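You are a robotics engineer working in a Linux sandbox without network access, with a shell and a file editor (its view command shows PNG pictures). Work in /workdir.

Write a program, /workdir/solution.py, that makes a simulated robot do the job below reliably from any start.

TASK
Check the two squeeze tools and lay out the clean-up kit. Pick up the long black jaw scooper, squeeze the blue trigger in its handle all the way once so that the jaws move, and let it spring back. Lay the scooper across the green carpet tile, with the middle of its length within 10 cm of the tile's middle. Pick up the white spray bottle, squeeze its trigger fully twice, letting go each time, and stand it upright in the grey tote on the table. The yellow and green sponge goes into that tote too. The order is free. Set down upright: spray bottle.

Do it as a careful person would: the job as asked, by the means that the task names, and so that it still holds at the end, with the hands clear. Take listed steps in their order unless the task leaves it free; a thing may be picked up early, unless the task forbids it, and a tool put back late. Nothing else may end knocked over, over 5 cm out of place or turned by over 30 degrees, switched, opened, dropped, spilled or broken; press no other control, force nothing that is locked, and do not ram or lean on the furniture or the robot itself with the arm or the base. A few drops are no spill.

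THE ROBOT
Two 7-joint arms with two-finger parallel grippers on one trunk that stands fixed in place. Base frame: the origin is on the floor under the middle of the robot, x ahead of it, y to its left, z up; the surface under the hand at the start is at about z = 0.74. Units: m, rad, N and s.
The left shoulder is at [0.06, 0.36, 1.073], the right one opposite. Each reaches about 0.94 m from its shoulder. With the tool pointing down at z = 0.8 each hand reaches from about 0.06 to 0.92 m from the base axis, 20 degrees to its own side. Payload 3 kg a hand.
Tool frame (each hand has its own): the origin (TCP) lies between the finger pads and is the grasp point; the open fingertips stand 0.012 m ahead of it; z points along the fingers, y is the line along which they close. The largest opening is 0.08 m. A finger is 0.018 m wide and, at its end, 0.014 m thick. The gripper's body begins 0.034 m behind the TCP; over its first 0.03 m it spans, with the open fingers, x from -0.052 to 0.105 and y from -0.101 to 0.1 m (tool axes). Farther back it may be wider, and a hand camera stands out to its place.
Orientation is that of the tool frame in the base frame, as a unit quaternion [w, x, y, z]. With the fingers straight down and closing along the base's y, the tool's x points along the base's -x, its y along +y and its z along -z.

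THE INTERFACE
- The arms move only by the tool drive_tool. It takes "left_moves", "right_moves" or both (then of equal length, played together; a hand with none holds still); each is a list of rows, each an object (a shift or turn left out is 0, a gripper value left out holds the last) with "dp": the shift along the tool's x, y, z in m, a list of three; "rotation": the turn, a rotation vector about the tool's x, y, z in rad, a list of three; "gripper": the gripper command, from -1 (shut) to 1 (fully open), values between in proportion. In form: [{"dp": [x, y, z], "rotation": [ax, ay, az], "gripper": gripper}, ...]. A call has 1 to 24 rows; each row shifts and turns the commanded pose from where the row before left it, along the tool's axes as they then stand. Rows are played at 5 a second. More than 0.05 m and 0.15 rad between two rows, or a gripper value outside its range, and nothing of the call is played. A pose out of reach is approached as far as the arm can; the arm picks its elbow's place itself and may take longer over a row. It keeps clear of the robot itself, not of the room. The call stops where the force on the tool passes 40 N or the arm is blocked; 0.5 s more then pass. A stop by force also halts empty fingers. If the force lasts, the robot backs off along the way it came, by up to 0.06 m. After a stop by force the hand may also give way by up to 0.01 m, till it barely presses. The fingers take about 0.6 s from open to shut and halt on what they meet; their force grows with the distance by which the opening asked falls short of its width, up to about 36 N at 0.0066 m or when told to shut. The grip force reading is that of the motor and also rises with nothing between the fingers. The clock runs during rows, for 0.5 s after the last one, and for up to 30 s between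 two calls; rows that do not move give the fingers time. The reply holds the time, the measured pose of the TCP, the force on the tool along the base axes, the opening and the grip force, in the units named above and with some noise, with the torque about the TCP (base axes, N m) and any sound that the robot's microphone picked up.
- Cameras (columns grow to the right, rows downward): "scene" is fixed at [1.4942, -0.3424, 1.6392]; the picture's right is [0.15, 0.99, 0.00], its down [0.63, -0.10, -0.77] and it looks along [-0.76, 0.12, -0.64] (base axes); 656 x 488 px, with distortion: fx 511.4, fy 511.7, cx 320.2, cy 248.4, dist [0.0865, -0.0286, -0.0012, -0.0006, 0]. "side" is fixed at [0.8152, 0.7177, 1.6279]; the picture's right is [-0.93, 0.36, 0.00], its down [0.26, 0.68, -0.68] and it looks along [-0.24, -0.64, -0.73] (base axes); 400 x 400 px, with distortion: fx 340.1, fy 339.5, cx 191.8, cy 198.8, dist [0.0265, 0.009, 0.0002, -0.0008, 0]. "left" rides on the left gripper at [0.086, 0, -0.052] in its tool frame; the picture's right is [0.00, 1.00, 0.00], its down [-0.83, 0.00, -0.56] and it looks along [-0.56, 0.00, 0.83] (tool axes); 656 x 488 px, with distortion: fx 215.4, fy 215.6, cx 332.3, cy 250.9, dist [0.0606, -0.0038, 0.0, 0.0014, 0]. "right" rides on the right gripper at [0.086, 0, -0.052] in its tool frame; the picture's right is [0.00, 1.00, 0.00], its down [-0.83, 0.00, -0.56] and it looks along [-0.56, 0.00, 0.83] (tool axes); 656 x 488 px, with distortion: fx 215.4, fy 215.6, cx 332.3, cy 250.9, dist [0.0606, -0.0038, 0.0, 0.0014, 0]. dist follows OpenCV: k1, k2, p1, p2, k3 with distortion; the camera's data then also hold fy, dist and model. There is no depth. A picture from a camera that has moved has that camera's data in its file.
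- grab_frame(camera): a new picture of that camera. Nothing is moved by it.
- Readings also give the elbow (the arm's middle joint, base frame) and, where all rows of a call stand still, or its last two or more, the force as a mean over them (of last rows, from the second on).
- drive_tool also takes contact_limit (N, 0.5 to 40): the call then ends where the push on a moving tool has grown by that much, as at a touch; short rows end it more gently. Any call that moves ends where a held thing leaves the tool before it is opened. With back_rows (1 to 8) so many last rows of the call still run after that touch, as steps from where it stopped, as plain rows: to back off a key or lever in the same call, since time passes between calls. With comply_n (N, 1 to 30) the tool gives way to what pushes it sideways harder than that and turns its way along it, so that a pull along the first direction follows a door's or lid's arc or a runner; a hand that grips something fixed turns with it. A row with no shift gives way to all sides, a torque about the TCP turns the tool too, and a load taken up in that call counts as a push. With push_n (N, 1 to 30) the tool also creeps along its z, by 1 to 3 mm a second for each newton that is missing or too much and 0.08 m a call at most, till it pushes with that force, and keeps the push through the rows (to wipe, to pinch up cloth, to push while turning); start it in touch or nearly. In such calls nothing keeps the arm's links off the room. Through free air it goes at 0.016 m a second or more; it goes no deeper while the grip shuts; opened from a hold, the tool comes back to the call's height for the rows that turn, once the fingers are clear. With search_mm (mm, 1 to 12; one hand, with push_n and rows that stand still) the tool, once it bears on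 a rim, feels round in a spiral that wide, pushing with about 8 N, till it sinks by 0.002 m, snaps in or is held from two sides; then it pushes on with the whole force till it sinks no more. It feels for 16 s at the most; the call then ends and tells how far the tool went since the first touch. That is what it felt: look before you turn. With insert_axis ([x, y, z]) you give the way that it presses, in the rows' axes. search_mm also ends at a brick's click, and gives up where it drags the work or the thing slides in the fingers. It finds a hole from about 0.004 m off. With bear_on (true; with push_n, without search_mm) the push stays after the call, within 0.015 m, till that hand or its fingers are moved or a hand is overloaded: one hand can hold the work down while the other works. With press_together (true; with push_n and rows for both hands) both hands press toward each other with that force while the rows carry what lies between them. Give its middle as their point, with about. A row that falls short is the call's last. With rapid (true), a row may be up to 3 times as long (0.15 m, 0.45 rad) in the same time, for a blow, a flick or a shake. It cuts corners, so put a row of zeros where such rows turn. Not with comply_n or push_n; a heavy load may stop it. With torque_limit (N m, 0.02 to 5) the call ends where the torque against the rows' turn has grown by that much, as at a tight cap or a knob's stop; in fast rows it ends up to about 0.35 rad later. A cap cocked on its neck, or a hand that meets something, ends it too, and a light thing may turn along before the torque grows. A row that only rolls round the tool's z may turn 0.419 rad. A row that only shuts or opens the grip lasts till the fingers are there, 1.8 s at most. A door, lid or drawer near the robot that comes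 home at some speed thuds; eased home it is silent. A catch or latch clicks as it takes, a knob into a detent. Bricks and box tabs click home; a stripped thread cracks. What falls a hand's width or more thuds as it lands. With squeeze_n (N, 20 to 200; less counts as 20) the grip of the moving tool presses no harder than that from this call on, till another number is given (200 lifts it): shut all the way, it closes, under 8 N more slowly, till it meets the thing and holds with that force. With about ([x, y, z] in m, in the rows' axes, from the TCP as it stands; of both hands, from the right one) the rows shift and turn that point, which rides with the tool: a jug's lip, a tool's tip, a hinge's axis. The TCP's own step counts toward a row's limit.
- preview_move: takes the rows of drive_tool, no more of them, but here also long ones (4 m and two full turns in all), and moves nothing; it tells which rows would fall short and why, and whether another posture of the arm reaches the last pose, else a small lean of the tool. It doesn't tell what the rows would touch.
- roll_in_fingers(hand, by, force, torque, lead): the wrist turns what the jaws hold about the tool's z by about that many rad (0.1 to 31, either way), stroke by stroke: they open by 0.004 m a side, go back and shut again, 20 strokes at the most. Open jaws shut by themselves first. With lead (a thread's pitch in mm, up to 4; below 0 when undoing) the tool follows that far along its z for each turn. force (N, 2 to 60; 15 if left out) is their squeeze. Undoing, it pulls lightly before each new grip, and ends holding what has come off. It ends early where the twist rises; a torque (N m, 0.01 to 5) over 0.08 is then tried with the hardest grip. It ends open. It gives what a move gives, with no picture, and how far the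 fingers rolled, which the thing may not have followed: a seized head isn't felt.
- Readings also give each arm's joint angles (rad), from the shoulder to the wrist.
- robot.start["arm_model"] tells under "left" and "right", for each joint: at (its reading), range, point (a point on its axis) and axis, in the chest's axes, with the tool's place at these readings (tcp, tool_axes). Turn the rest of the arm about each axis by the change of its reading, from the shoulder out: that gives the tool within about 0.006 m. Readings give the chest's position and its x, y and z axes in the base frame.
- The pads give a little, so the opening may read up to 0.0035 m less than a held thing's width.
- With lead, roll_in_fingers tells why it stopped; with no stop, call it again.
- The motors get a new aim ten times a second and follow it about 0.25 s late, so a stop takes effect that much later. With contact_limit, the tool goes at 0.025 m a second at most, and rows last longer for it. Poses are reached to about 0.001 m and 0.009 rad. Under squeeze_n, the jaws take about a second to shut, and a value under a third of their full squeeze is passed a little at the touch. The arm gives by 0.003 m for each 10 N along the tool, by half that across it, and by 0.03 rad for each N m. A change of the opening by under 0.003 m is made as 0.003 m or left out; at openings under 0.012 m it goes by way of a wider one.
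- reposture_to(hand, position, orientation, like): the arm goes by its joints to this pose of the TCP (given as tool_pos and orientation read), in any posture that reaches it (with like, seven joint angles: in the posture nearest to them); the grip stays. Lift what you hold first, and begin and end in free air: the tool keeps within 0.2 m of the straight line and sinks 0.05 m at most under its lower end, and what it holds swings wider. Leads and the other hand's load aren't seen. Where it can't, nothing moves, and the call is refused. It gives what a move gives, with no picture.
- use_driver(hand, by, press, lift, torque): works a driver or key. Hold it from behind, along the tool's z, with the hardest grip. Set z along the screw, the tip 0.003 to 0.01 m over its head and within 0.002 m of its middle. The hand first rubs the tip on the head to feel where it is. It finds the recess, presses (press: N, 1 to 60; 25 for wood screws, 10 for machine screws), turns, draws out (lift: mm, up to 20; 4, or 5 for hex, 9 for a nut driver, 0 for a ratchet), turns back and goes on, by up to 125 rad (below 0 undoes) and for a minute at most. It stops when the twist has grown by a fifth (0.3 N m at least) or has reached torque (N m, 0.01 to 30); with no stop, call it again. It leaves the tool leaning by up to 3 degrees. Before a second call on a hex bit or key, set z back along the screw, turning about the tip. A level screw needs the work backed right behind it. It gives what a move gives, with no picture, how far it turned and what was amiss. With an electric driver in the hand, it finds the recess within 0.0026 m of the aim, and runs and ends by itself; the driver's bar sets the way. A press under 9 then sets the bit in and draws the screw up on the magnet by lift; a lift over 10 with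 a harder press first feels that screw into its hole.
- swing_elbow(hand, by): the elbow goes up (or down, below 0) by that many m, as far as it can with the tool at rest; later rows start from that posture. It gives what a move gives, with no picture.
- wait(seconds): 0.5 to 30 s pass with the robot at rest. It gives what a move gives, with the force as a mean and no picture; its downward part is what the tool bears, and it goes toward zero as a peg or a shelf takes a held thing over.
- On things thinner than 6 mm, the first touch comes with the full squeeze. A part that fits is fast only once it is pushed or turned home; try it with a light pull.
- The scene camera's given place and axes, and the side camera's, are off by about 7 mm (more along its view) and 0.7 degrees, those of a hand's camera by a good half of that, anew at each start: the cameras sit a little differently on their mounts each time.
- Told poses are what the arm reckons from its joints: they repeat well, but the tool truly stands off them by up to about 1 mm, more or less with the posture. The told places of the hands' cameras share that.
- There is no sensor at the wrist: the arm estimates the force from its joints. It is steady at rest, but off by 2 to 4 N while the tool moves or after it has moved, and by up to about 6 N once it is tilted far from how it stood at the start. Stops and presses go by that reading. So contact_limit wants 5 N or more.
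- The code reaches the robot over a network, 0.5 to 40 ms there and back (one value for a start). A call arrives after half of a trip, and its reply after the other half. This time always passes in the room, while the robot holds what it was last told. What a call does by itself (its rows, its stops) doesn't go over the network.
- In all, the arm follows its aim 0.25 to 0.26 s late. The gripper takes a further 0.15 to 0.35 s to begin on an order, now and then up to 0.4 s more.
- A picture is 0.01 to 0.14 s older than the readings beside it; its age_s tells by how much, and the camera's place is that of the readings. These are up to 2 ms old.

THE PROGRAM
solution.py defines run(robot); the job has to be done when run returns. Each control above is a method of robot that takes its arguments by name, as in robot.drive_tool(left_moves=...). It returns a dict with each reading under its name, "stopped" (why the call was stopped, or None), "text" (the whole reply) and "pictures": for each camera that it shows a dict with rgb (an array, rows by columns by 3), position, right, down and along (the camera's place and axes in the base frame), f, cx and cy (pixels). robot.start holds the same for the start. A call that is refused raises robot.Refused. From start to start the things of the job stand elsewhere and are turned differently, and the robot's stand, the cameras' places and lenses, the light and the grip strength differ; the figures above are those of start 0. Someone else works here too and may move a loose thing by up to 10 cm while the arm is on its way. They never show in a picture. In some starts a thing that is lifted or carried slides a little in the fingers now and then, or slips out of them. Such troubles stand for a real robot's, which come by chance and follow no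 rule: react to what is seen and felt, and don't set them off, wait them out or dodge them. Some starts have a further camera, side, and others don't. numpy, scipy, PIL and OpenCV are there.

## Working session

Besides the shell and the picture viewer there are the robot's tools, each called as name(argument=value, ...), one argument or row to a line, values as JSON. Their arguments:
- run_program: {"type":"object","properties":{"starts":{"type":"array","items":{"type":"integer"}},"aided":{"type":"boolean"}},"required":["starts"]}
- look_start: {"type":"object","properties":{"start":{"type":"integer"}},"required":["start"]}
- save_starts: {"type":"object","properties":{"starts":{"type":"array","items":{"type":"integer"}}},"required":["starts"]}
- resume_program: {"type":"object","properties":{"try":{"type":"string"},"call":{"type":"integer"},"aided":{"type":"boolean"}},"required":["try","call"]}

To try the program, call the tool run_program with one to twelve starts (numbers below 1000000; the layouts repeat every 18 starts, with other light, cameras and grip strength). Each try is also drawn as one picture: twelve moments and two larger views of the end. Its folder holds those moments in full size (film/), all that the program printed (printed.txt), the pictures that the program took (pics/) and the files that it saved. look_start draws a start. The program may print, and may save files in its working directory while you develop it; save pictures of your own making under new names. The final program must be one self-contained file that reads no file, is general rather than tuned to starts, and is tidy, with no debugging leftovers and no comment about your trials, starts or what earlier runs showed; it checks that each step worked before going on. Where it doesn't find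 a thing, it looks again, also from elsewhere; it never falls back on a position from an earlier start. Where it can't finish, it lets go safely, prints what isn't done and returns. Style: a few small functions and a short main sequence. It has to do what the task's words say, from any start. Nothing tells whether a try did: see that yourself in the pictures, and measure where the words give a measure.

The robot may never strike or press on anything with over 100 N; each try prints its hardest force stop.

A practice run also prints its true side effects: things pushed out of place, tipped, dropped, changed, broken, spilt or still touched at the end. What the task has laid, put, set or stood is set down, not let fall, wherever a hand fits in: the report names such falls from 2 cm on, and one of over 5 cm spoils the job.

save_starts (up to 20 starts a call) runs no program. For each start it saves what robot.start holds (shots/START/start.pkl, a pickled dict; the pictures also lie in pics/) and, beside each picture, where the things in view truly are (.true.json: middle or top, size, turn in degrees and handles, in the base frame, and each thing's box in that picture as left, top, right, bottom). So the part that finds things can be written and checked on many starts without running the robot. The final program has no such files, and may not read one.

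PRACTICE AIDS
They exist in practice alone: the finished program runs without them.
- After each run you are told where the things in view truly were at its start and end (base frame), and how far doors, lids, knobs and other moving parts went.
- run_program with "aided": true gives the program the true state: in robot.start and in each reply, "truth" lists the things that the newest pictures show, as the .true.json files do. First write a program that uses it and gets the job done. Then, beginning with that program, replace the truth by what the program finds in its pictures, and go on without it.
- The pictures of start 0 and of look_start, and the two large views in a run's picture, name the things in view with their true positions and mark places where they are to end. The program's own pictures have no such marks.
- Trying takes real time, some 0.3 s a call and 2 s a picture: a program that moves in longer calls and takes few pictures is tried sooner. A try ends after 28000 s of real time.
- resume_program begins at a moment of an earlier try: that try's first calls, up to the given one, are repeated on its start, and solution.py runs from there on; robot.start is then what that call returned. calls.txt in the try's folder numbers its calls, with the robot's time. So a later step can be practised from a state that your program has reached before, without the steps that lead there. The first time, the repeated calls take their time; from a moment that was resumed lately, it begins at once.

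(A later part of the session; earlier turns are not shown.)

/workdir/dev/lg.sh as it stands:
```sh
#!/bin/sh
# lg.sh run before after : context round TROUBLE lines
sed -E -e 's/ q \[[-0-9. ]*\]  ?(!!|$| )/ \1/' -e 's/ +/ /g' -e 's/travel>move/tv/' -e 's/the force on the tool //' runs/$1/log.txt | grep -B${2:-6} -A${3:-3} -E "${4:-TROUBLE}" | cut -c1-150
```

run_program(
  starts=[32,33,34,35,36,37,38,39,40,41,42,43],
)

```text
start 32: the program ran to its end; ended at 304 s after 153 calls; force stops 0; side effects: none; picture: runs/022_start32/film.png
truly, at the start (base frame, m): sponge middle [0.478, 0.429, 0.756]; grey tote middle [0.82, 0.118, 0.83], turned 168.0 degrees; jaw scooper middle [0.635, -0.393, 0.782], turned 2.0 degrees; scooper trigger middle [0.636, -0.414, 0.784], slid to -0.0 (shut 0.0, open 0.034); carpet tile middle [0.47, -0.4, 0.742], turned -90.0 degrees; spray bottle middle [0.443, 0.231, 0.875], turned -43.0 degrees; spray bottle trigger middle [0.416, 0.256, 0.965], turned to -0.0 degrees (shut 0.0, open 20.0); rack box top [0.82, 0.118, 0.744], turned 168.0 degrees
truly, at the end (base frame, m): sponge middle [0.78, 0.126, 0.76]; grey tote middle [0.82, 0.118, 0.83], turned 168.0 degrees; jaw scooper middle [0.407, -0.324, 0.782], turned 0.0 degrees; scooper trigger middle [0.408, -0.344, 0.784], slid to -0.0 (shut 0.0, open 0.034); carpet tile middle [0.408, -0.366, 0.742], turned -90.0 degrees; spray bottle middle [0.741, 0.052, 0.879], turned 169.0 degrees; spray bottle trigger middle [0.777, 0.044, 0.969], turned to -0.0 degrees (shut 0.0, open 20.0); rack box top [0.82, 0.118, 0.744], turned 168.0 degrees; bottle cap middle [0.578, 0.73, 0.955], turned -82.0 degrees; front scooper jaw middle [0.409, -0.671, 0.864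], turned to -0.0 degrees (shut 0.0, open 42.0); crumpled paper towel middle [0.408, 0.674, 0.787], its own corners [[0.354, 0.733, 0.741], [0.384, 0.608, 0.74], [0.501, 0.64, 0.766], [0.457, 0.743, 0.759]], 29% lying open; drink bottle middle [0.578, 0.73, 0.85], turned -82.0 degrees; back scooper jaw middle [0.409, -0.68, 0.772], turned to -0.0 degrees (shut 0.0, open 42.0)
truly, parts that move: scooper trigger slides from 0 (shut) to 34 (open) mm: -0 at the start, -0 to 34 on the way, -0 at the end; spray bottle trigger turns from 0 (shut) to 20 (open) degrees: -0 at the start, -0 to 20 on the way, -0 at the end; front scooper jaw turns from 0 (shut) to 42 (open) degrees: -0 at the start, -0 to 42 on the way, -0 at the end; kitchen scale tare button slides from 0 (shut) to 2 (open) mm: -0 at the start, -0 to -0 on the way, -0 at the end; back scooper jaw turns from 0 (shut) to 42 (open) degrees: -0 at the start, -0 to 42 on the way, -0 at the end
Done: the spray bottle does not lie on its side
Done: the sponge lies in the tote
Done: the spray bottle has been squeezed twice and stands in the tote
Done: the scooper has been squeezed once and lies across the tile

start 33: the program ran to its end; ended at 299 s after 149 calls; force stops 0; side effects: none; picture: runs/022_start33/film.png
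truly, at the start (base frame, m): sponge middle [0.444, 0.324, 0.756]; grey tote middle [0.73, 0.17, 0.83], turned -90.0 degrees; jaw scooper middle [0.635, -0.393, 0.782], turned 2.0 degrees; scooper trigger middle [0.636, -0.414, 0.784], slid to -0.0 (shut 0.0, open 0.034); carpet tile middle [0.47, -0.4, 0.742], turned -90.0 degrees; spray bottle middle [0.508, 0.181, 0.875], turned 81.0 degrees; spray bottle trigger middle [0.502, 0.145, 0.965], turned to -0.0 degrees (shut 0.0, open 20.0); rack box top [0.73, 0.17, 0.744], turned -90.0 degrees
truly, at the end (base frame, m): sponge middle [0.771, 0.195, 0.76]; grey tote middle [0.73, 0.17, 0.83], turned -90.0 degrees; jaw scooper middle [0.468, -0.355, 0.782], turned 0.0 degrees; scooper trigger middle [0.468, -0.376, 0.784], slid to -0.0 (shut 0.0, open 0.034); carpet tile middle [0.47, -0.4, 0.742], turned -90.0 degrees; spray bottle middle [0.685, 0.085, 0.879], turned 180.0 degrees; spray bottle trigger middle [0.722, 0.084, 0.969], turned to -0.0 degrees (shut 0.0, open 20.0); rack box top [0.73, 0.17, 0.744], turned -90.0 degrees; bottle cap middle [0.578, 0.73, 0.955], turned -82.0 degrees; front scooper jaw middle [0.466, -0.702, 0.864], turned to -0.0 degrees (shut 0.0, open 42.0); crumpled paper towel middle [0.408, 0.674, 0.787], its own corners [[0.354, 0.733, 0.741], [0.384, 0.608, 0.74], [0.501, 0.64, 0.766], [0.457, 0.743, 0.759]], 29% lying open; drink bottle middle [0.578, 0.73, 0.85], turned -82.0 degrees
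truly, parts that move: scooper trigger slides from 0 (shut) to 34 (open) mm: -0 at the start, -0 to 34 on the way, -0 at the end; spray bottle trigger turns from 0 (shut) to 20 (open) degrees: -0 at the start, -0 to 20 on the way, -0 at the end; front scooper jaw turns from 0 (shut) to 42 (open) degrees: -0 at the start, -0 to 42 on the way, -0 at the end; kitchen scale tare button slides from 0 (shut) to 2 (open) mm: -0 at the start, -0 to -0 on the way, -0 at the end; back scooper jaw turns from 0 (shut) to 42 (open) degrees: -0 at the start, -0 to 42 on the way, -0 at the end
Done: the spray bottle does not lie on its side
Done: the sponge lies in the tote
Done: the spray bottle has been squeezed twice and stands in the tote
Done: the scooper has been squeezed once and lies across the tile

start 34: the program ran to its end; ended at 390 s after 192 calls; force stops 0; side effects: none; picture: runs/022_start34/film.png
truly, at the start (base frame, m): sponge middle [0.445, 0.03, 0.756]; grey tote middle [0.743, 0.104, 0.83], turned 176.0 degrees; jaw scooper middle [0.635, -0.393, 0.782], turned 2.0 degrees; scooper trigger middle [0.636, -0.414, 0.784], slid to -0.0 (shut 0.0, open 0.034); carpet tile middle [0.389, -0.467, 0.742], turned -89.0 degrees; spray bottle middle [0.402, 0.145, 0.875], turned 16.0 degrees; spray bottle trigger middle [0.366, 0.135, 0.965], turned to -0.0 degrees (shut 0.0, open 20.0); rack box top [0.743, 0.104, 0.744], turned 176.0 degrees
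truly, at the end (base frame, m): sponge middle [0.764, 0.096, 0.76]; grey tote middle [0.743, 0.104, 0.83], turned 176.0 degrees; jaw scooper middle [0.379, -0.428, 0.782], turned 6.0 degrees; scooper trigger middle [0.381, -0.449, 0.784], slid to -0.0 (shut 0.0, open 0.034); carpet tile middle [0.389, -0.467, 0.742], turned -89.0 degrees; spray bottle middle [0.652, 0.07, 0.879], turned -94.0 degrees; spray bottle trigger middle [0.655, 0.106, 0.969], turned to -0.0 degrees (shut 0.0, open 20.0); rack box top [0.743, 0.104, 0.744], turned 176.0 degrees; bottle cap middle [0.578, 0.73, 0.955], turned -82.0 degrees; front scooper jaw middle [0.414, -0.774, 0.864], turned to -0.0 degrees (shut 0.0, open 42.0); crumpled paper towel middle [0.408, 0.674, 0.787], its own corners [[0.354, 0.733, 0.741], [0.384, 0.608, 0.74], [0.501, 0.64, 0.766], [0.457, 0.743, 0.759]], 29% lying open; drink bottle middle [0.578, 0.73, 0.85], turned -82.0 degrees
truly, parts that move: scooper trigger slides from 0 (shut) to 34 (open) mm: -0 at the start, -0 to 34 on the way, -0 at the end; spray bottle trigger turns from 0 (shut) to 20 (open) degrees: -0 at the start, -0 to 20 on the way, -0 at the end; front scooper jaw turns from 0 (shut) to 42 (open) degrees: -0 at the start, -0 to 42 on the way, -0 at the end; kitchen scale tare button slides from 0 (shut) to 2 (open) mm: -0 at the start, -0 to -0 on the way, -0 at the end; back scooper jaw turns from 0 (shut) to 42 (open) degrees: -0 at the start, -0 to 42 on the way, -0 at the end
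Trouble: stopped in row 15 (left hand): the held thing left the tool; the commanded pose is now the measured one
Trouble: stopped in row 5 (left hand): the held thing left the tool; the commanded pose is now the measured one
Done: the spray bottle does not lie on its side
Done: the sponge lies in the tote
Done: the spray bottle has been squeezed twice and stands in the tote
Done: the scooper has been squeezed once and lies across the tile

start 35: the program ran to its end; ended at 257 s after 133 calls; force stops 0; side effects: none; picture: runs/022_start35/film.png
truly, at the start (base frame, m): sponge middle [0.417, 0.229, 0.756]; grey tote middle [0.703, 0.135, 0.83], turned 90.0 degrees; jaw scooper middle [0.685, -0.443, 0.782], turned 2.0 degrees; scooper trigger middle [0.686, -0.464, 0.784], slid to -0.0 (shut 0.0, open 0.034); carpet tile middle [0.52, -0.45, 0.742], turned -90.0 degrees; spray bottle middle [0.417, -0.006, 0.875], turned 113.0 degrees; spray bottle trigger middle [0.431, -0.04, 0.965], turned to -0.0 degrees (shut 0.0, open 20.0); rack box top [0.703, 0.135, 0.744], turned 90.0 degrees
truly, at the end (base frame, m): sponge middle [0.746, 0.157, 0.76]; grey tote middle [0.703, 0.135, 0.83], turned 90.0 degrees; jaw scooper middle [0.519, -0.409, 0.782], turned 0.0 degrees; scooper trigger middle [0.519, -0.43, 0.784], slid to -0.0 (shut 0.0, open 0.034); carpet tile middle [0.52, -0.45, 0.742], turned -90.0 degrees; spray bottle middle [0.663, 0.047, 0.879], turned -180.0 degrees; spray bottle trigger middle [0.699, 0.047, 0.969], turned to -0.0 degrees (shut 0.0, open 20.0); rack box top [0.703, 0.135, 0.744], turned 90.0 degrees; bottle cap middle [0.628, 0.68, 0.955], turned -82.0 degrees; front scooper jaw middle [0.52,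 -0.756, 0.864], turned to -0.0 degrees (shut 0.0, open 42.0); crumpled paper towel middle [0.458, 0.624, 0.787], its own corners [[0.404, 0.683, 0.741], [0.434, 0.558, 0.74], [0.551, 0.59, 0.766], [0.507, 0.693, 0.759]], 29% lying open; drink bottle middle [0.628, 0.68, 0.85], turned -82.0 degrees
truly, parts that move: scooper trigger slides from 0 (shut) to 34 (open) mm: -0 at the start, -0 to 34 on the way, -0 at the end; spray bottle trigger turns from 0 (shut) to 20 (open) degrees: -0 at the start, -0 to 20 on the way, -0 at the end; kitchen scale tare button slides from 0 (shut) to 2 (open) mm: -0 at the start, -0 to -0 on the way, -0 at the end; front scooper jaw turns from 0 (shut) to 42 (open) degrees: -0 at the start, -0 to 42 on the way, -0 at the end; back scooper jaw turns from 0 (shut) to 42 (open) degrees: -0 at the start, -0 to 42 on the way, -0 at the end
Done: the spray bottle does not lie on its side
Done: the sponge lies in the tote
Done: the spray bottle has been squeezed twice and stands in the tote
Done: the scooper has been squeezed once and lies across the tile

start 36: the program ran to its end; ended at 316 s after 151 calls; force stops 0; side effects: none; picture: runs/022_start36/film.png
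truly, at the start (base frame, m): sponge middle [0.563, 0.385, 0.756]; grey tote middle [0.815, 0.101, 0.83], turned -174.0 degrees; jaw scooper middle [0.685, -0.443, 0.782], turned 2.0 degrees; scooper trigger middle [0.686, -0.464, 0.784], slid to -0.0 (shut 0.0, open 0.034); carpet tile middle [0.457, -0.558, 0.742], turned -94.0 degrees; spray bottle middle [0.493, 0.131, 0.875], turned 14.0 degrees; spray bottle trigger middle [0.457, 0.123, 0.965], turned to -0.0 degrees (shut 0.0, open 20.0); rack box top [0.815, 0.101, 0.744], turned -174.0 degrees
truly, at the end (base frame, m): sponge middle [0.777, 0.097, 0.76]; grey tote middle [0.815, 0.101, 0.83], turned -174.0 degrees; jaw scooper middle [0.448, -0.496, 0.782], turned 28.0 degrees; scooper trigger middle [0.459, -0.514, 0.784], slid to -0.0 (shut 0.0, open 0.034); carpet tile middle [0.457, -0.558, 0.742], turned -94.0 degrees; spray bottle middle [0.745, 0.175, 0.879], turned -174.0 degrees; spray bottle trigger middle [0.781, 0.179, 0.969], turned to -0.0 degrees (shut 0.0, open 20.0); rack box top [0.815, 0.101, 0.744], turned -174.0 degrees; bottle cap middle [0.628, 0.68, 0.955], turned -82.0 degrees; crumpled paper towel middle [0.458, 0.624, 0.787], its own corners [[0.404, 0.683, 0.741], [0.434, 0.558, 0.74], [0.551, 0.59, 0.766], [0.507, 0.693, 0.759]], 29% lying open; drink bottle middle [0.628, 0.68, 0.85], turned -82.0 degrees
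truly, parts that move: scooper trigger slides from 0 (shut) to 34 (open) mm: -0 at the start, -0 to 34 on the way, -0 at the end; spray bottle trigger turns from 0 (shut) to 20 (open) degrees: -0 at the start, -0 to 20 on the way, -0 at the end; kitchen scale tare button slides from 0 (shut) to 2 (open) mm: -0 at the start, -0 to -0 on the way, -0 at the end; front scooper jaw turns from 0 (shut) to 42 (open) degrees: -0 at the start, -0 to 42 on the way, -0 at the end; back scooper jaw turns from 0 (shut) to 42 (open) degrees: -0 at the start, -0 to 42 on the way, -0 at the end
Done: the spray bottle does not lie on its side
Done: the sponge lies in the tote
Done: the spray bottle has been squeezed twice and stands in the tote
Done: the scooper has been squeezed once and lies across the tile

start 37: the program ran to its end; ended at 268 s after 136 calls; force stops 0; side effects: none; picture: runs/022_start37/film.png
truly, at the start (base frame, m): sponge middle [0.329, 0.117, 0.756]; grey tote middle [0.749, 0.112, 0.83], turned 168.0 degrees; jaw scooper middle [0.585, -0.393, 0.782], turned 2.0 degrees; scooper trigger middle [0.586, -0.414, 0.784], slid to -0.0 (shut 0.0, open 0.034); carpet tile middle [0.42, -0.4, 0.742], turned -90.0 degrees; spray bottle middle [0.464, -0.033, 0.875], turned -97.0 degrees; spray bottle trigger middle [0.469, 0.004, 0.965], turned to -0.0 degrees (shut 0.0, open 20.0); rack box top [0.749, 0.112, 0.744], turned 168.0 degrees
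truly, at the end (base frame, m): sponge middle [0.748, 0.062, 0.76]; grey tote middle [0.749, 0.112, 0.83], turned 168.0 degrees; jaw scooper middle [0.414, -0.357, 0.782], turned 0.0 degrees; scooper trigger middle [0.414, -0.378, 0.784], slid to -0.0 (shut 0.0, open 0.034); carpet tile middle [0.42, -0.4, 0.742], turned -90.0 degrees; spray bottle middle [0.698, 0.186, 0.879], turned 168.0 degrees; spray bottle trigger middle [0.734, 0.178, 0.969], turned to -0.0 degrees (shut 0.0, open 20.0); rack box top [0.749, 0.112, 0.744], turned 168.0 degrees; bottle cap middle [0.528, 0.73, 0.955], turned -82.0 degrees; front scooper jaw middle [0.413, -0.705, 0.864], turned to -0.0 degrees (shut 0.0, open 42.0); drink bottle middle [0.528, 0.73, 0.85], turned -82.0 degrees; crumpled paper towel middle [0.358, 0.674, 0.787], its own corners [[0.304, 0.733, 0.741], [0.334, 0.608, 0.74], [0.451, 0.64, 0.766], [0.407, 0.743, 0.759]], 29% lying open
truly, parts that move: scooper trigger slides from 0 (shut) to 34 (open) mm: -0 at the start, -0 to 34 on the way, -0 at the end; spray bottle trigger turns from 0 (shut) to 20 (open) degrees: -0 at the start, -0 to 20 on the way, -0 at the end; front scooper jaw turns from 0 (shut) to 42 (open) degrees: -0 at the start, -0 to 42 on the way, -0 at the end; kitchen scale tare button slides from 0 (shut) to 2 (open) mm: -0 at the start, -0 to -0 on the way, -0 at the end; back scooper jaw turns from 0 (shut) to 42 (open) degrees: -0 at the start, -0 to 42 on the way, -0 at the end
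Done: the spray bottle does not lie on its side
Done: the sponge lies in the tote
Done: the spray bottle has been squeezed twice and stands in the tote
Done: the scooper has been squeezed once and lies across the tile

start 38: the program ran to its end; ended at 375 s after 189 calls; force stops 0; side effects: none; picture: runs/022_start38/film.png
truly, at the start (base frame, m): sponge middle [0.395, 0.281, 0.756]; grey tote middle [0.848, 0.115, 0.83], turned -172.0 degrees; jaw scooper middle [0.585, -0.393, 0.782], turned 2.0 degrees; scooper trigger middle [0.586, -0.414, 0.784], slid to -0.0 (shut 0.0, open 0.034); carpet tile middle [0.42, -0.4, 0.742], turned -90.0 degrees; spray bottle middle [0.272, -0.021, 0.875], turned -78.0 degrees; spray bottle trigger middle [0.265, 0.015, 0.965], turned to -0.0 degrees (shut 0.0, open 20.0); rack box top [0.848, 0.115, 0.744], turned -172.0 degrees
truly, at the end (base frame, m): sponge middle [0.821, 0.096, 0.76]; grey tote middle [0.848, 0.115, 0.83], turned -172.0 degrees; jaw scooper middle [0.42, -0.357, 0.782], turned 0.0 degrees; scooper trigger middle [0.42, -0.378, 0.784], slid to -0.0 (shut 0.0, open 0.034); carpet tile middle [0.42, -0.4, 0.742], turned -90.0 degrees; spray bottle middle [0.733, 0.135, 0.879], turned -82.0 degrees; spray bottle trigger middle [0.728, 0.172, 0.969], turned to -0.0 degrees (shut 0.0, open 20.0); rack box top [0.848, 0.115, 0.744], turned -172.0 degrees; bottle cap middle [0.528, 0.73, 0.955], turned -82.0 degrees; front scooper jaw middle [0.419, -0.704, 0.864], turned to -0.0 degrees (shut 0.0, open 42.0); drink bottle middle [0.528, 0.73, 0.85], turned -82.0 degrees; crumpled paper towel middle [0.358, 0.674, 0.787], its own corners [[0.304, 0.733, 0.741], [0.334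, 0.608, 0.74], [0.451, 0.64, 0.766], [0.407, 0.743, 0.759]], 29% lying open
truly, parts that move: scooper trigger slides from 0 (shut) to 34 (open) mm: -0 at the start, -0 to 34 on the way, -0 at the end; spray bottle trigger turns from 0 (shut) to 20 (open) degrees: -0 at the start, -0 to 20 on the way, -0 at the end; front scooper jaw turns from 0 (shut) to 42 (open) degrees: -0 at the start, -0 to 42 on the way, -0 at the end; kitchen scale tare button slides from 0 (shut) to 2 (open) mm: -0 at the start, -0 to -0 on the way, -0 at the end; motor switch turns from -25 (shut) to 25 (open) degrees: -25 at the start, -25 to -25 on the way, -25 at the end; back scooper jaw turns from 0 (shut) to 42 (open) degrees: -0 at the start, -0 to 42 on the way, -0 at the end
Trouble: stopped in row 12 (left hand): the held thing left the tool; the commanded pose is now the measured one
Trouble: stopped in row 4 (left hand): the held thing left the tool; the commanded pose is now the measured one
Done: the spray bottle does not lie on its side
Done: the sponge lies in the tote
Done: the spray bottle has been squeezed twice and stands in the tote
Done: the scooper has been squeezed once and lies across the tile

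start 39: the program ran to its end; ended at 272 s after 137 calls; force stops 0; side effects: none; picture: runs/022_start39/film.png
truly, at the start (base frame, m): sponge middle [0.417, 0.336, 0.756]; grey tote middle [0.848, 0.159, 0.83], turned 170.0 degrees; jaw scooper middle [0.635, -0.393, 0.782], turned 2.0 degrees; scooper trigger middle [0.636, -0.414, 0.784], slid to -0.0 (shut 0.0, open 0.034); carpet tile middle [0.47, -0.4, 0.742], turned -90.0 degrees; spray bottle middle [0.336, 0.032, 0.875], turned 25.0 degrees; spray bottle trigger middle [0.302, 0.017, 0.965], turned to -0.0 degrees (shut 0.0, open 20.0); rack box top [0.848, 0.159, 0.744], turned 170.0 degrees
truly, at the end (base frame, m): sponge middle [0.82, 0.163, 0.76]; grey tote middle [0.848, 0.159, 0.83], turned 170.0 degrees; jaw scooper middle [0.468, -0.36, 0.782], turned 0.0 degrees; scooper trigger middle [0.468, -0.381, 0.784], slid to -0.0 (shut 0.0, open 0.034); carpet tile middle [0.47, -0.4, 0.742], turned -90.0 degrees; spray bottle middle [0.731, 0.133, 0.879], turned -100.0 degrees; spray bottle trigger middle [0.737, 0.169, 0.969], turned to -0.0 degrees (shut 0.0, open 20.0); rack box top [0.848, 0.159, 0.744], turned 170.0 degrees; bottle cap middle [0.578, 0.73, 0.955], turned -82.0 degrees; front scooper jaw middle [0.468, -0.708, 0.864], turned to -0.0 degrees (shut 0.0, open 42.0); crumpled paper towel middle [0.408, 0.674, 0.787], its own corners [[0.354, 0.733, 0.741], [0.384, 0.608, 0.74], [0.501, 0.64, 0.766], [0.457, 0.743, 0.759]], 29% lying open; drink bottle middle [0.578, 0.73, 0.85], turned -82.0 degrees
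truly, parts that move: scooper trigger slides from 0 (shut) to 34 (open) mm: -0 at the start, -0 to 34 on the way, -0 at the end; spray bottle trigger turns from 0 (shut) to 20 (open) degrees: -0 at the start, -0 to 20 on the way, -0 at the end; front scooper jaw turns from 0 (shut) to 42 (open) degrees: -0 at the start, -0 to 42 on the way, -0 at the end; back scooper jaw turns from 0 (shut) to 42 (open) degrees: -0 at the start, -0 to 42 on the way, -0 at the end
Done: the spray bottle does not lie on its side
Done: the sponge lies in the tote
Done: the spray bottle has been squeezed twice and stands in the tote
Done: the scooper has been squeezed once and lies across the tile

start 40: the program ran to its end; ended at 269 s after 136 calls; force stops 0; side effects: none; picture: runs/022_start40/film.png
truly, at the start (base frame, m): sponge middle [0.401, 0.174, 0.756]; grey tote middle [0.75, 0.047, 0.83], turned 174.0 degrees; jaw scooper middle [0.635, -0.443, 0.782], turned 2.0 degrees; scooper trigger middle [0.636, -0.464, 0.784], slid to -0.0 (shut 0.0, open 0.034); carpet tile middle [0.47, -0.45, 0.742], turned -90.0 degrees; spray bottle middle [0.456, -0.051, 0.875], turned 140.0 degrees; spray bottle trigger middle [0.484, -0.074, 0.965], turned to -0.0 degrees (shut 0.0, open 20.0); rack box top [0.75, 0.047, 0.744], turned 174.0 degrees
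truly, at the end (base frame, m): sponge middle [0.768, 0.044, 0.76]; grey tote middle [0.75, 0.047, 0.83], turned 174.0 degrees; jaw scooper middle [0.467, -0.418, 0.782], turned 0.0 degrees; scooper trigger middle [0.467, -0.438, 0.784], slid to -0.0 (shut 0.0, open 0.034); carpet tile middle [0.47, -0.45, 0.742], turned -90.0 degrees; spray bottle middle [0.639, 0.006, 0.879], turned 85.0 degrees; spray bottle trigger middle [0.635, -0.031, 0.969], turned to -0.0 degrees (shut 0.0, open 20.0); rack box top [0.75, 0.047, 0.744], turned 174.0 degrees; bottle cap middle [0.578, 0.68, 0.955], turned -82.0 degrees; front scooper jaw middle [0.467, -0.765, 0.864], turned to -0.0 degrees (shut 0.0, open 42.0); crumpled paper towel middle [0.408, 0.624, 0.787], its own corners [[0.354, 0.683, 0.741], [0.384, 0.558, 0.74], [0.501, 0.59, 0.766], [0.457, 0.693, 0.759]], 29% lying open; drink bottle middle [0.578, 0.68, 0.85], turned -82.0 degrees
truly, parts that move: scooper trigger slides from 0 (shut) to 34 (open) mm: -0 at the start, -0 to 34 on the way, -0 at the end; spray bottle trigger turns from 0 (shut) to 20 (open) degrees: -0 at the start, -0 to 20 on the way, -0 at the end; kitchen scale tare button slides from 0 (shut) to 2 (open) mm: -0 at the start, -0 to -0 on the way, -0 at the end; front scooper jaw turns from 0 (shut) to 42 (open) degrees: -0 at the start, -0 to 42 on the way, -0 at the end; back scooper jaw turns from 0 (shut) to 42 (open) degrees: -0 at the start, -0 to 42 on the way, -0 at the end
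Done: the spray bottle does not lie on its side
Done: the sponge lies in the tote
Done: the spray bottle has been squeezed twice and stands in the tote
Done: the scooper has been squeezed once and lies across the tile

start 41: the program ran to its end; ended at 309 s after 158 calls; force stops 0; side effects: none; picture: runs/022_start41/film.png
truly, at the start (base frame, m): sponge middle [0.359, 0.425, 0.756]; grey tote middle [0.608, 0.123, 0.83], turned -2.0 degrees; jaw scooper middle [0.635, -0.393, 0.782], turned 2.0 degrees; scooper trigger middle [0.636, -0.414, 0.784], slid to -0.0 (shut 0.0, open 0.034); carpet tile middle [0.47, -0.4, 0.742], turned -90.0 degrees; spray bottle middle [0.322, 0.145, 0.875], turned 106.0 degrees; spray bottle trigger middle [0.332, 0.109, 0.965], turned to -0.0 degrees (shut 0.0, open 20.0); rack box top [0.608, 0.123, 0.744], turned -2.0 degrees
truly, at the end (base frame, m): sponge middle [0.627, 0.091, 0.76]; grey tote middle [0.608, 0.123, 0.83], turned -2.0 degrees; jaw scooper middle [0.471, -0.368, 0.782], turned 0.0 degrees; scooper trigger middle [0.472, -0.389, 0.784], slid to -0.0 (shut 0.0, open 0.034); carpet tile middle [0.47, -0.4, 0.742], turned -90.0 degrees; spray bottle middle [0.516, 0.077, 0.879], turned 88.0 degrees; spray bottle trigger middle [0.515, 0.04, 0.969], turned to -0.0 degrees (shut 0.0, open 20.0); rack box top [0.608, 0.123, 0.744], turned -2.0 degrees; bottle cap middle [0.578, 0.73, 0.955], turned -82.0 degrees; front scooper jaw middle [0.471, -0.716, 0.864], turned to -0.0 degrees (shut 0.0, open 42.0); crumpled paper towel middle [0.408, 0.674, 0.787], its own corners [[0.354, 0.733, 0.741], [0.384, 0.608, 0.74], [0.501, 0.64, 0.766], [0.457, 0.743, 0.759]], 29% lying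 open; drink bottle middle [0.578, 0.73, 0.85], turned -82.0 degrees
truly, parts that move: scooper trigger slides from 0 (shut) to 34 (open) mm: -0 at the start, -0 to 34 on the way, -0 at the end; spray bottle trigger turns from 0 (shut) to 20 (open) degrees: -0 at the start, -0 to 20 on the way, -0 at the end; front scooper jaw turns from 0 (shut) to 42 (open) degrees: -0 at the start, -0 to 42 on the way, -0 at the end; kitchen scale tare button slides from 0 (shut) to 2 (open) mm: -0 at the start, -0 to -0 on the way, -0 at the end; back scooper jaw turns from 0 (shut) to 42 (open) degrees: -0 at the start, -0 to 42 on the way, -0 at the end
Trouble: stopped in row 4 (left hand): the held thing left the tool; the commanded pose is now the measured one
Done: the spray bottle does not lie on its side
Done: the sponge lies in the tote
Done: the spray bottle has been squeezed twice and stands in the tote
Done: the scooper has been squeezed once and lies across the tile

start 42: the program ran to its end; ended at 298 s after 149 calls; force stops 0; side effects: none; picture: runs/022_start42/film.png
truly, at the start (base frame, m): sponge middle [0.42, 0.297, 0.756]; grey tote middle [0.741, 0.186, 0.83], turned 2.0 degrees; jaw scooper middle [0.685, -0.343, 0.782], turned 2.0 degrees; scooper trigger middle [0.686, -0.364, 0.784], slid to -0.0 (shut 0.0, open 0.034); carpet tile middle [0.52, -0.35, 0.742], turned -90.0 degrees; spray bottle middle [0.48, 0.087, 0.875], turned -31.0 degrees; spray bottle trigger middle [0.448, 0.106, 0.965], turned to -0.0 degrees (shut 0.0, open 20.0); rack box top [0.741, 0.186, 0.744], turned 2.0 degrees
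truly, at the end (base frame, m): sponge middle [0.764, 0.177, 0.76]; grey tote middle [0.741, 0.186, 0.83], turned 2.0 degrees; jaw scooper middle [0.474, -0.339, 0.782], turned 0.0 degrees; scooper trigger middle [0.474, -0.359, 0.784], slid to -0.0 (shut 0.0, open 0.034); carpet tile middle [0.478, -0.377, 0.742], turned -90.0 degrees; spray bottle middle [0.656, 0.141, 0.879], turned -88.0 degrees; spray bottle trigger middle [0.654, 0.178, 0.969], turned to -0.0 degrees (shut 0.0, open 20.0); rack box top [0.741, 0.186, 0.744], turned 2.0 degrees; front scooper jaw middle [0.477, -0.686, 0.864], turned to -0.0 degrees (shut 0.0, open 42.0); bottle cap middle [0.628, 0.78, 0.955], turned -82.0 degrees; crumpled paper towel middle [0.458, 0.724, 0.787], its own corners [[0.404, 0.783, 0.741], [0.434, 0.658, 0.74], [0.551, 0.69, 0.766], [0.507, 0.793, 0.759]], 29% lying open
truly, parts that move: scooper trigger slides from 0 (shut) to 34 (open) mm: -0 at the start, -0 to 34 on the way, -0 at the end; spray bottle trigger turns from 0 (shut) to 20 (open) degrees: -0 at the start, -0 to 20 on the way, -0 at the end; front scooper jaw turns from 0 (shut) to 42 (open) degrees: -0 at the start, -0 to 42 on the way, -0 at the end; kitchen scale tare button slides from 0 (shut) to 2 (open) mm: -0 at the start, -0 to -0 on the way, -0 at the end; back scooper jaw turns from 0 (shut) to 42 (open) degrees: -0 at the start, -0 to 42 on the way, -0 at the end
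Done: the spray bottle does not lie on its side
Done: the sponge lies in the tote
Done: the spray bottle has been squeezed twice and stands in the tote
Done: the scooper has been squeezed once and lies across the tile

start 43: the program ran to its end; ended at 300 s after 149 calls; force stops 0; side effects: none; picture: runs/022_start43/film.png
truly, at the start (base frame, m): sponge middle [0.33, 0.143, 0.756]; grey tote middle [0.83, 0.178, 0.83], turned -3.0 degrees; jaw scooper middle [0.585, -0.393, 0.782], turned 2.0 degrees; scooper trigger middle [0.586, -0.414, 0.784], slid to -0.0 (shut 0.0, open 0.034); carpet tile middle [0.42, -0.4, 0.742], turned -90.0 degrees; spray bottle middle [0.373, -0.006, 0.875], turned 72.0 degrees; spray bottle trigger middle [0.362, -0.041, 0.965], turned to -0.0 degrees (shut 0.0, open 20.0); rack box top [0.83, 0.178, 0.744], turned -3.0 degrees
truly, at the end (base frame, m): sponge middle [0.821, 0.168, 0.76]; grey tote middle [0.83, 0.178, 0.83], turned -3.0 degrees; jaw scooper middle [0.419, -0.36, 0.782], turned 0.0 degrees; scooper trigger middle [0.42, -0.381, 0.784], slid to -0.0 (shut 0.0, open 0.034); carpet tile middle [0.42, -0.4, 0.742], turned -90.0 degrees; spray bottle middle [0.717, 0.137, 0.879], turned -92.0 degrees; spray bottle trigger middle [0.719, 0.174, 0.969], turned to -0.0 degrees (shut 0.0, open 20.0); rack box top [0.83, 0.178, 0.744], turned -3.0 degrees; bottle cap middle [0.528, 0.73, 0.955], turned -82.0 degrees; front scooper jaw middle [0.419, -0.708, 0.864], turned to -0.0 degrees (shut 0.0, open 42.0); drink bottle middle [0.528, 0.73, 0.85], turned -82.0 degrees; crumpled paper towel middle [0.358, 0.674, 0.787], its own corners [[0.304, 0.733, 0.741], [0.334, 0.608, 0.74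], [0.451, 0.64, 0.766], [0.407, 0.743, 0.759]], 29% lying open
truly, parts that move: scooper trigger slides from 0 (shut) to 34 (open) mm: -0 at the start, -0 to 34 on the way, -0 at the end; spray bottle trigger turns from 0 (shut) to 20 (open) degrees: -0 at the start, -0 to 20 on the way, -0 at the end; front scooper jaw turns from 0 (shut) to 42 (open) degrees: -0 at the start, -0 to 42 on the way, -0 at the end; kitchen scale tare button slides from 0 (shut) to 2 (open) mm: -0 at the start, -0 to -0 on the way, -0 at the end; back scooper jaw turns from 0 (shut) to 42 (open) degrees: -0 at the start, -0 to 42 on the way, -0 at the end
Done: the spray bottle does not lie on its side
Done: the sponge lies in the tote
Done: the spray bottle has been squeezed twice and stands in the tote
Done: the scooper has been squeezed once and lies across the tile
```

```bash
cd /workdir; for s in 34 38 41; do echo == $s; dev/lg.sh 022_start$s 2 0 | sed 's/work>//' | cut -c1-125; done; grep -h -E 'find' runs/022_*/log.txt | grep -E 'moved 0\.(0[2-9]|1)' | grep -v 'margin -' | sed -E 's/ +/ /g' | cut -c1-100; grep -c unwind runs/022_*/log.txt | tr '\n' ' ' | sed 's/runs.022_start//g; s/.log.txt//g'
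```

```text
== 34
 46.5 #23 l do_sponge>fetch_bottle>carry>move [0.403 0.146 1.054] w0.0240 g29 F [ 2 1 -8] 
 50.2 #24 l do_sponge>fetch_bottle>carry>move [ 0.421 -0.221 1.054] w0.0000 g23 F [-1 0 0] !! the held thing left the tool; t
 50.2 TROUBLE stopped in row 15 (left hand): the held thing left the tool; the commanded pose is now the measured one
--
 198.5 #93 r do_bottle>check_bottle>tv [ 0.42 -0.549 1.2 ] w0.0800 g0 F [ 0 2 -2] 
 200.3 #94 l do_bottle>carry>move [ 0.421 -0.16 1.184] w0.0000 g22 F [0 0 1] !! the held thing left the tool; the commanded p
 200.3 TROUBLE stopped in row 5 (left hand): the held thing left the tool; the commanded pose is now the measured one
== 38
 99.1 #43 l do_bottle>fetch_bottle>carry>move [ 0.42 -0.159 1.052] w0.0239 g36 F [-1 3 -6] 
 101.9 #44 l do_bottle>fetch_bottle>carry>move [ 0.42 -0.161 1.054] w0.0000 g28 F [-1 2 0] !! the held thing left the tool; t
 101.9 TROUBLE stopped in row 12 (left hand): the held thing left the tool; the commanded pose is now the measured one
--
 153.7 #69 l do_bottle>fetch_bottle>take>take>grip [ 0.422 -0.164 0.994] w0.0239 g36 F [-1 1 0] 
 155.0 #70 l do_bottle>fetch_bottle>carry>move [ 0.422 -0.164 1.055] w0.0000 g28 F [-1 3 -1] !! the held thing left the tool;
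 155.0 TROUBLE stopped in row 4 (left hand): the held thing left the tool; the commanded pose is now the measured one
== 41
 93.8 #40 l do_bottle>fetch_bottle>take>take>grip [0.32 0.15 0.994] w0.0241 g30 F [0 0 0] 
 95.0 #41 l do_bottle>fetch_bottle>carry>move [0.32 0.15 1.054] w0.0000 g16 F [0 0 0] !! the held thing left the tool; the co
 95.0 TROUBLE stopped in row 4 (left hand): the held thing left the tool; the commanded pose is now the measured one
 264.1 find tile [ 0.408 -0.366] 89 moved 0.073 margin 0.34 q 0.49 other 0.31
 255.9 find tile [ 0.476 -0.381] 90 moved 0.057 margin 0.30 q 0.49 other 0.30
32:1 33:0 34:2 35:0 36:1 37:1 38:2 39:1 40:1 41:0 42:0 43:0 
```

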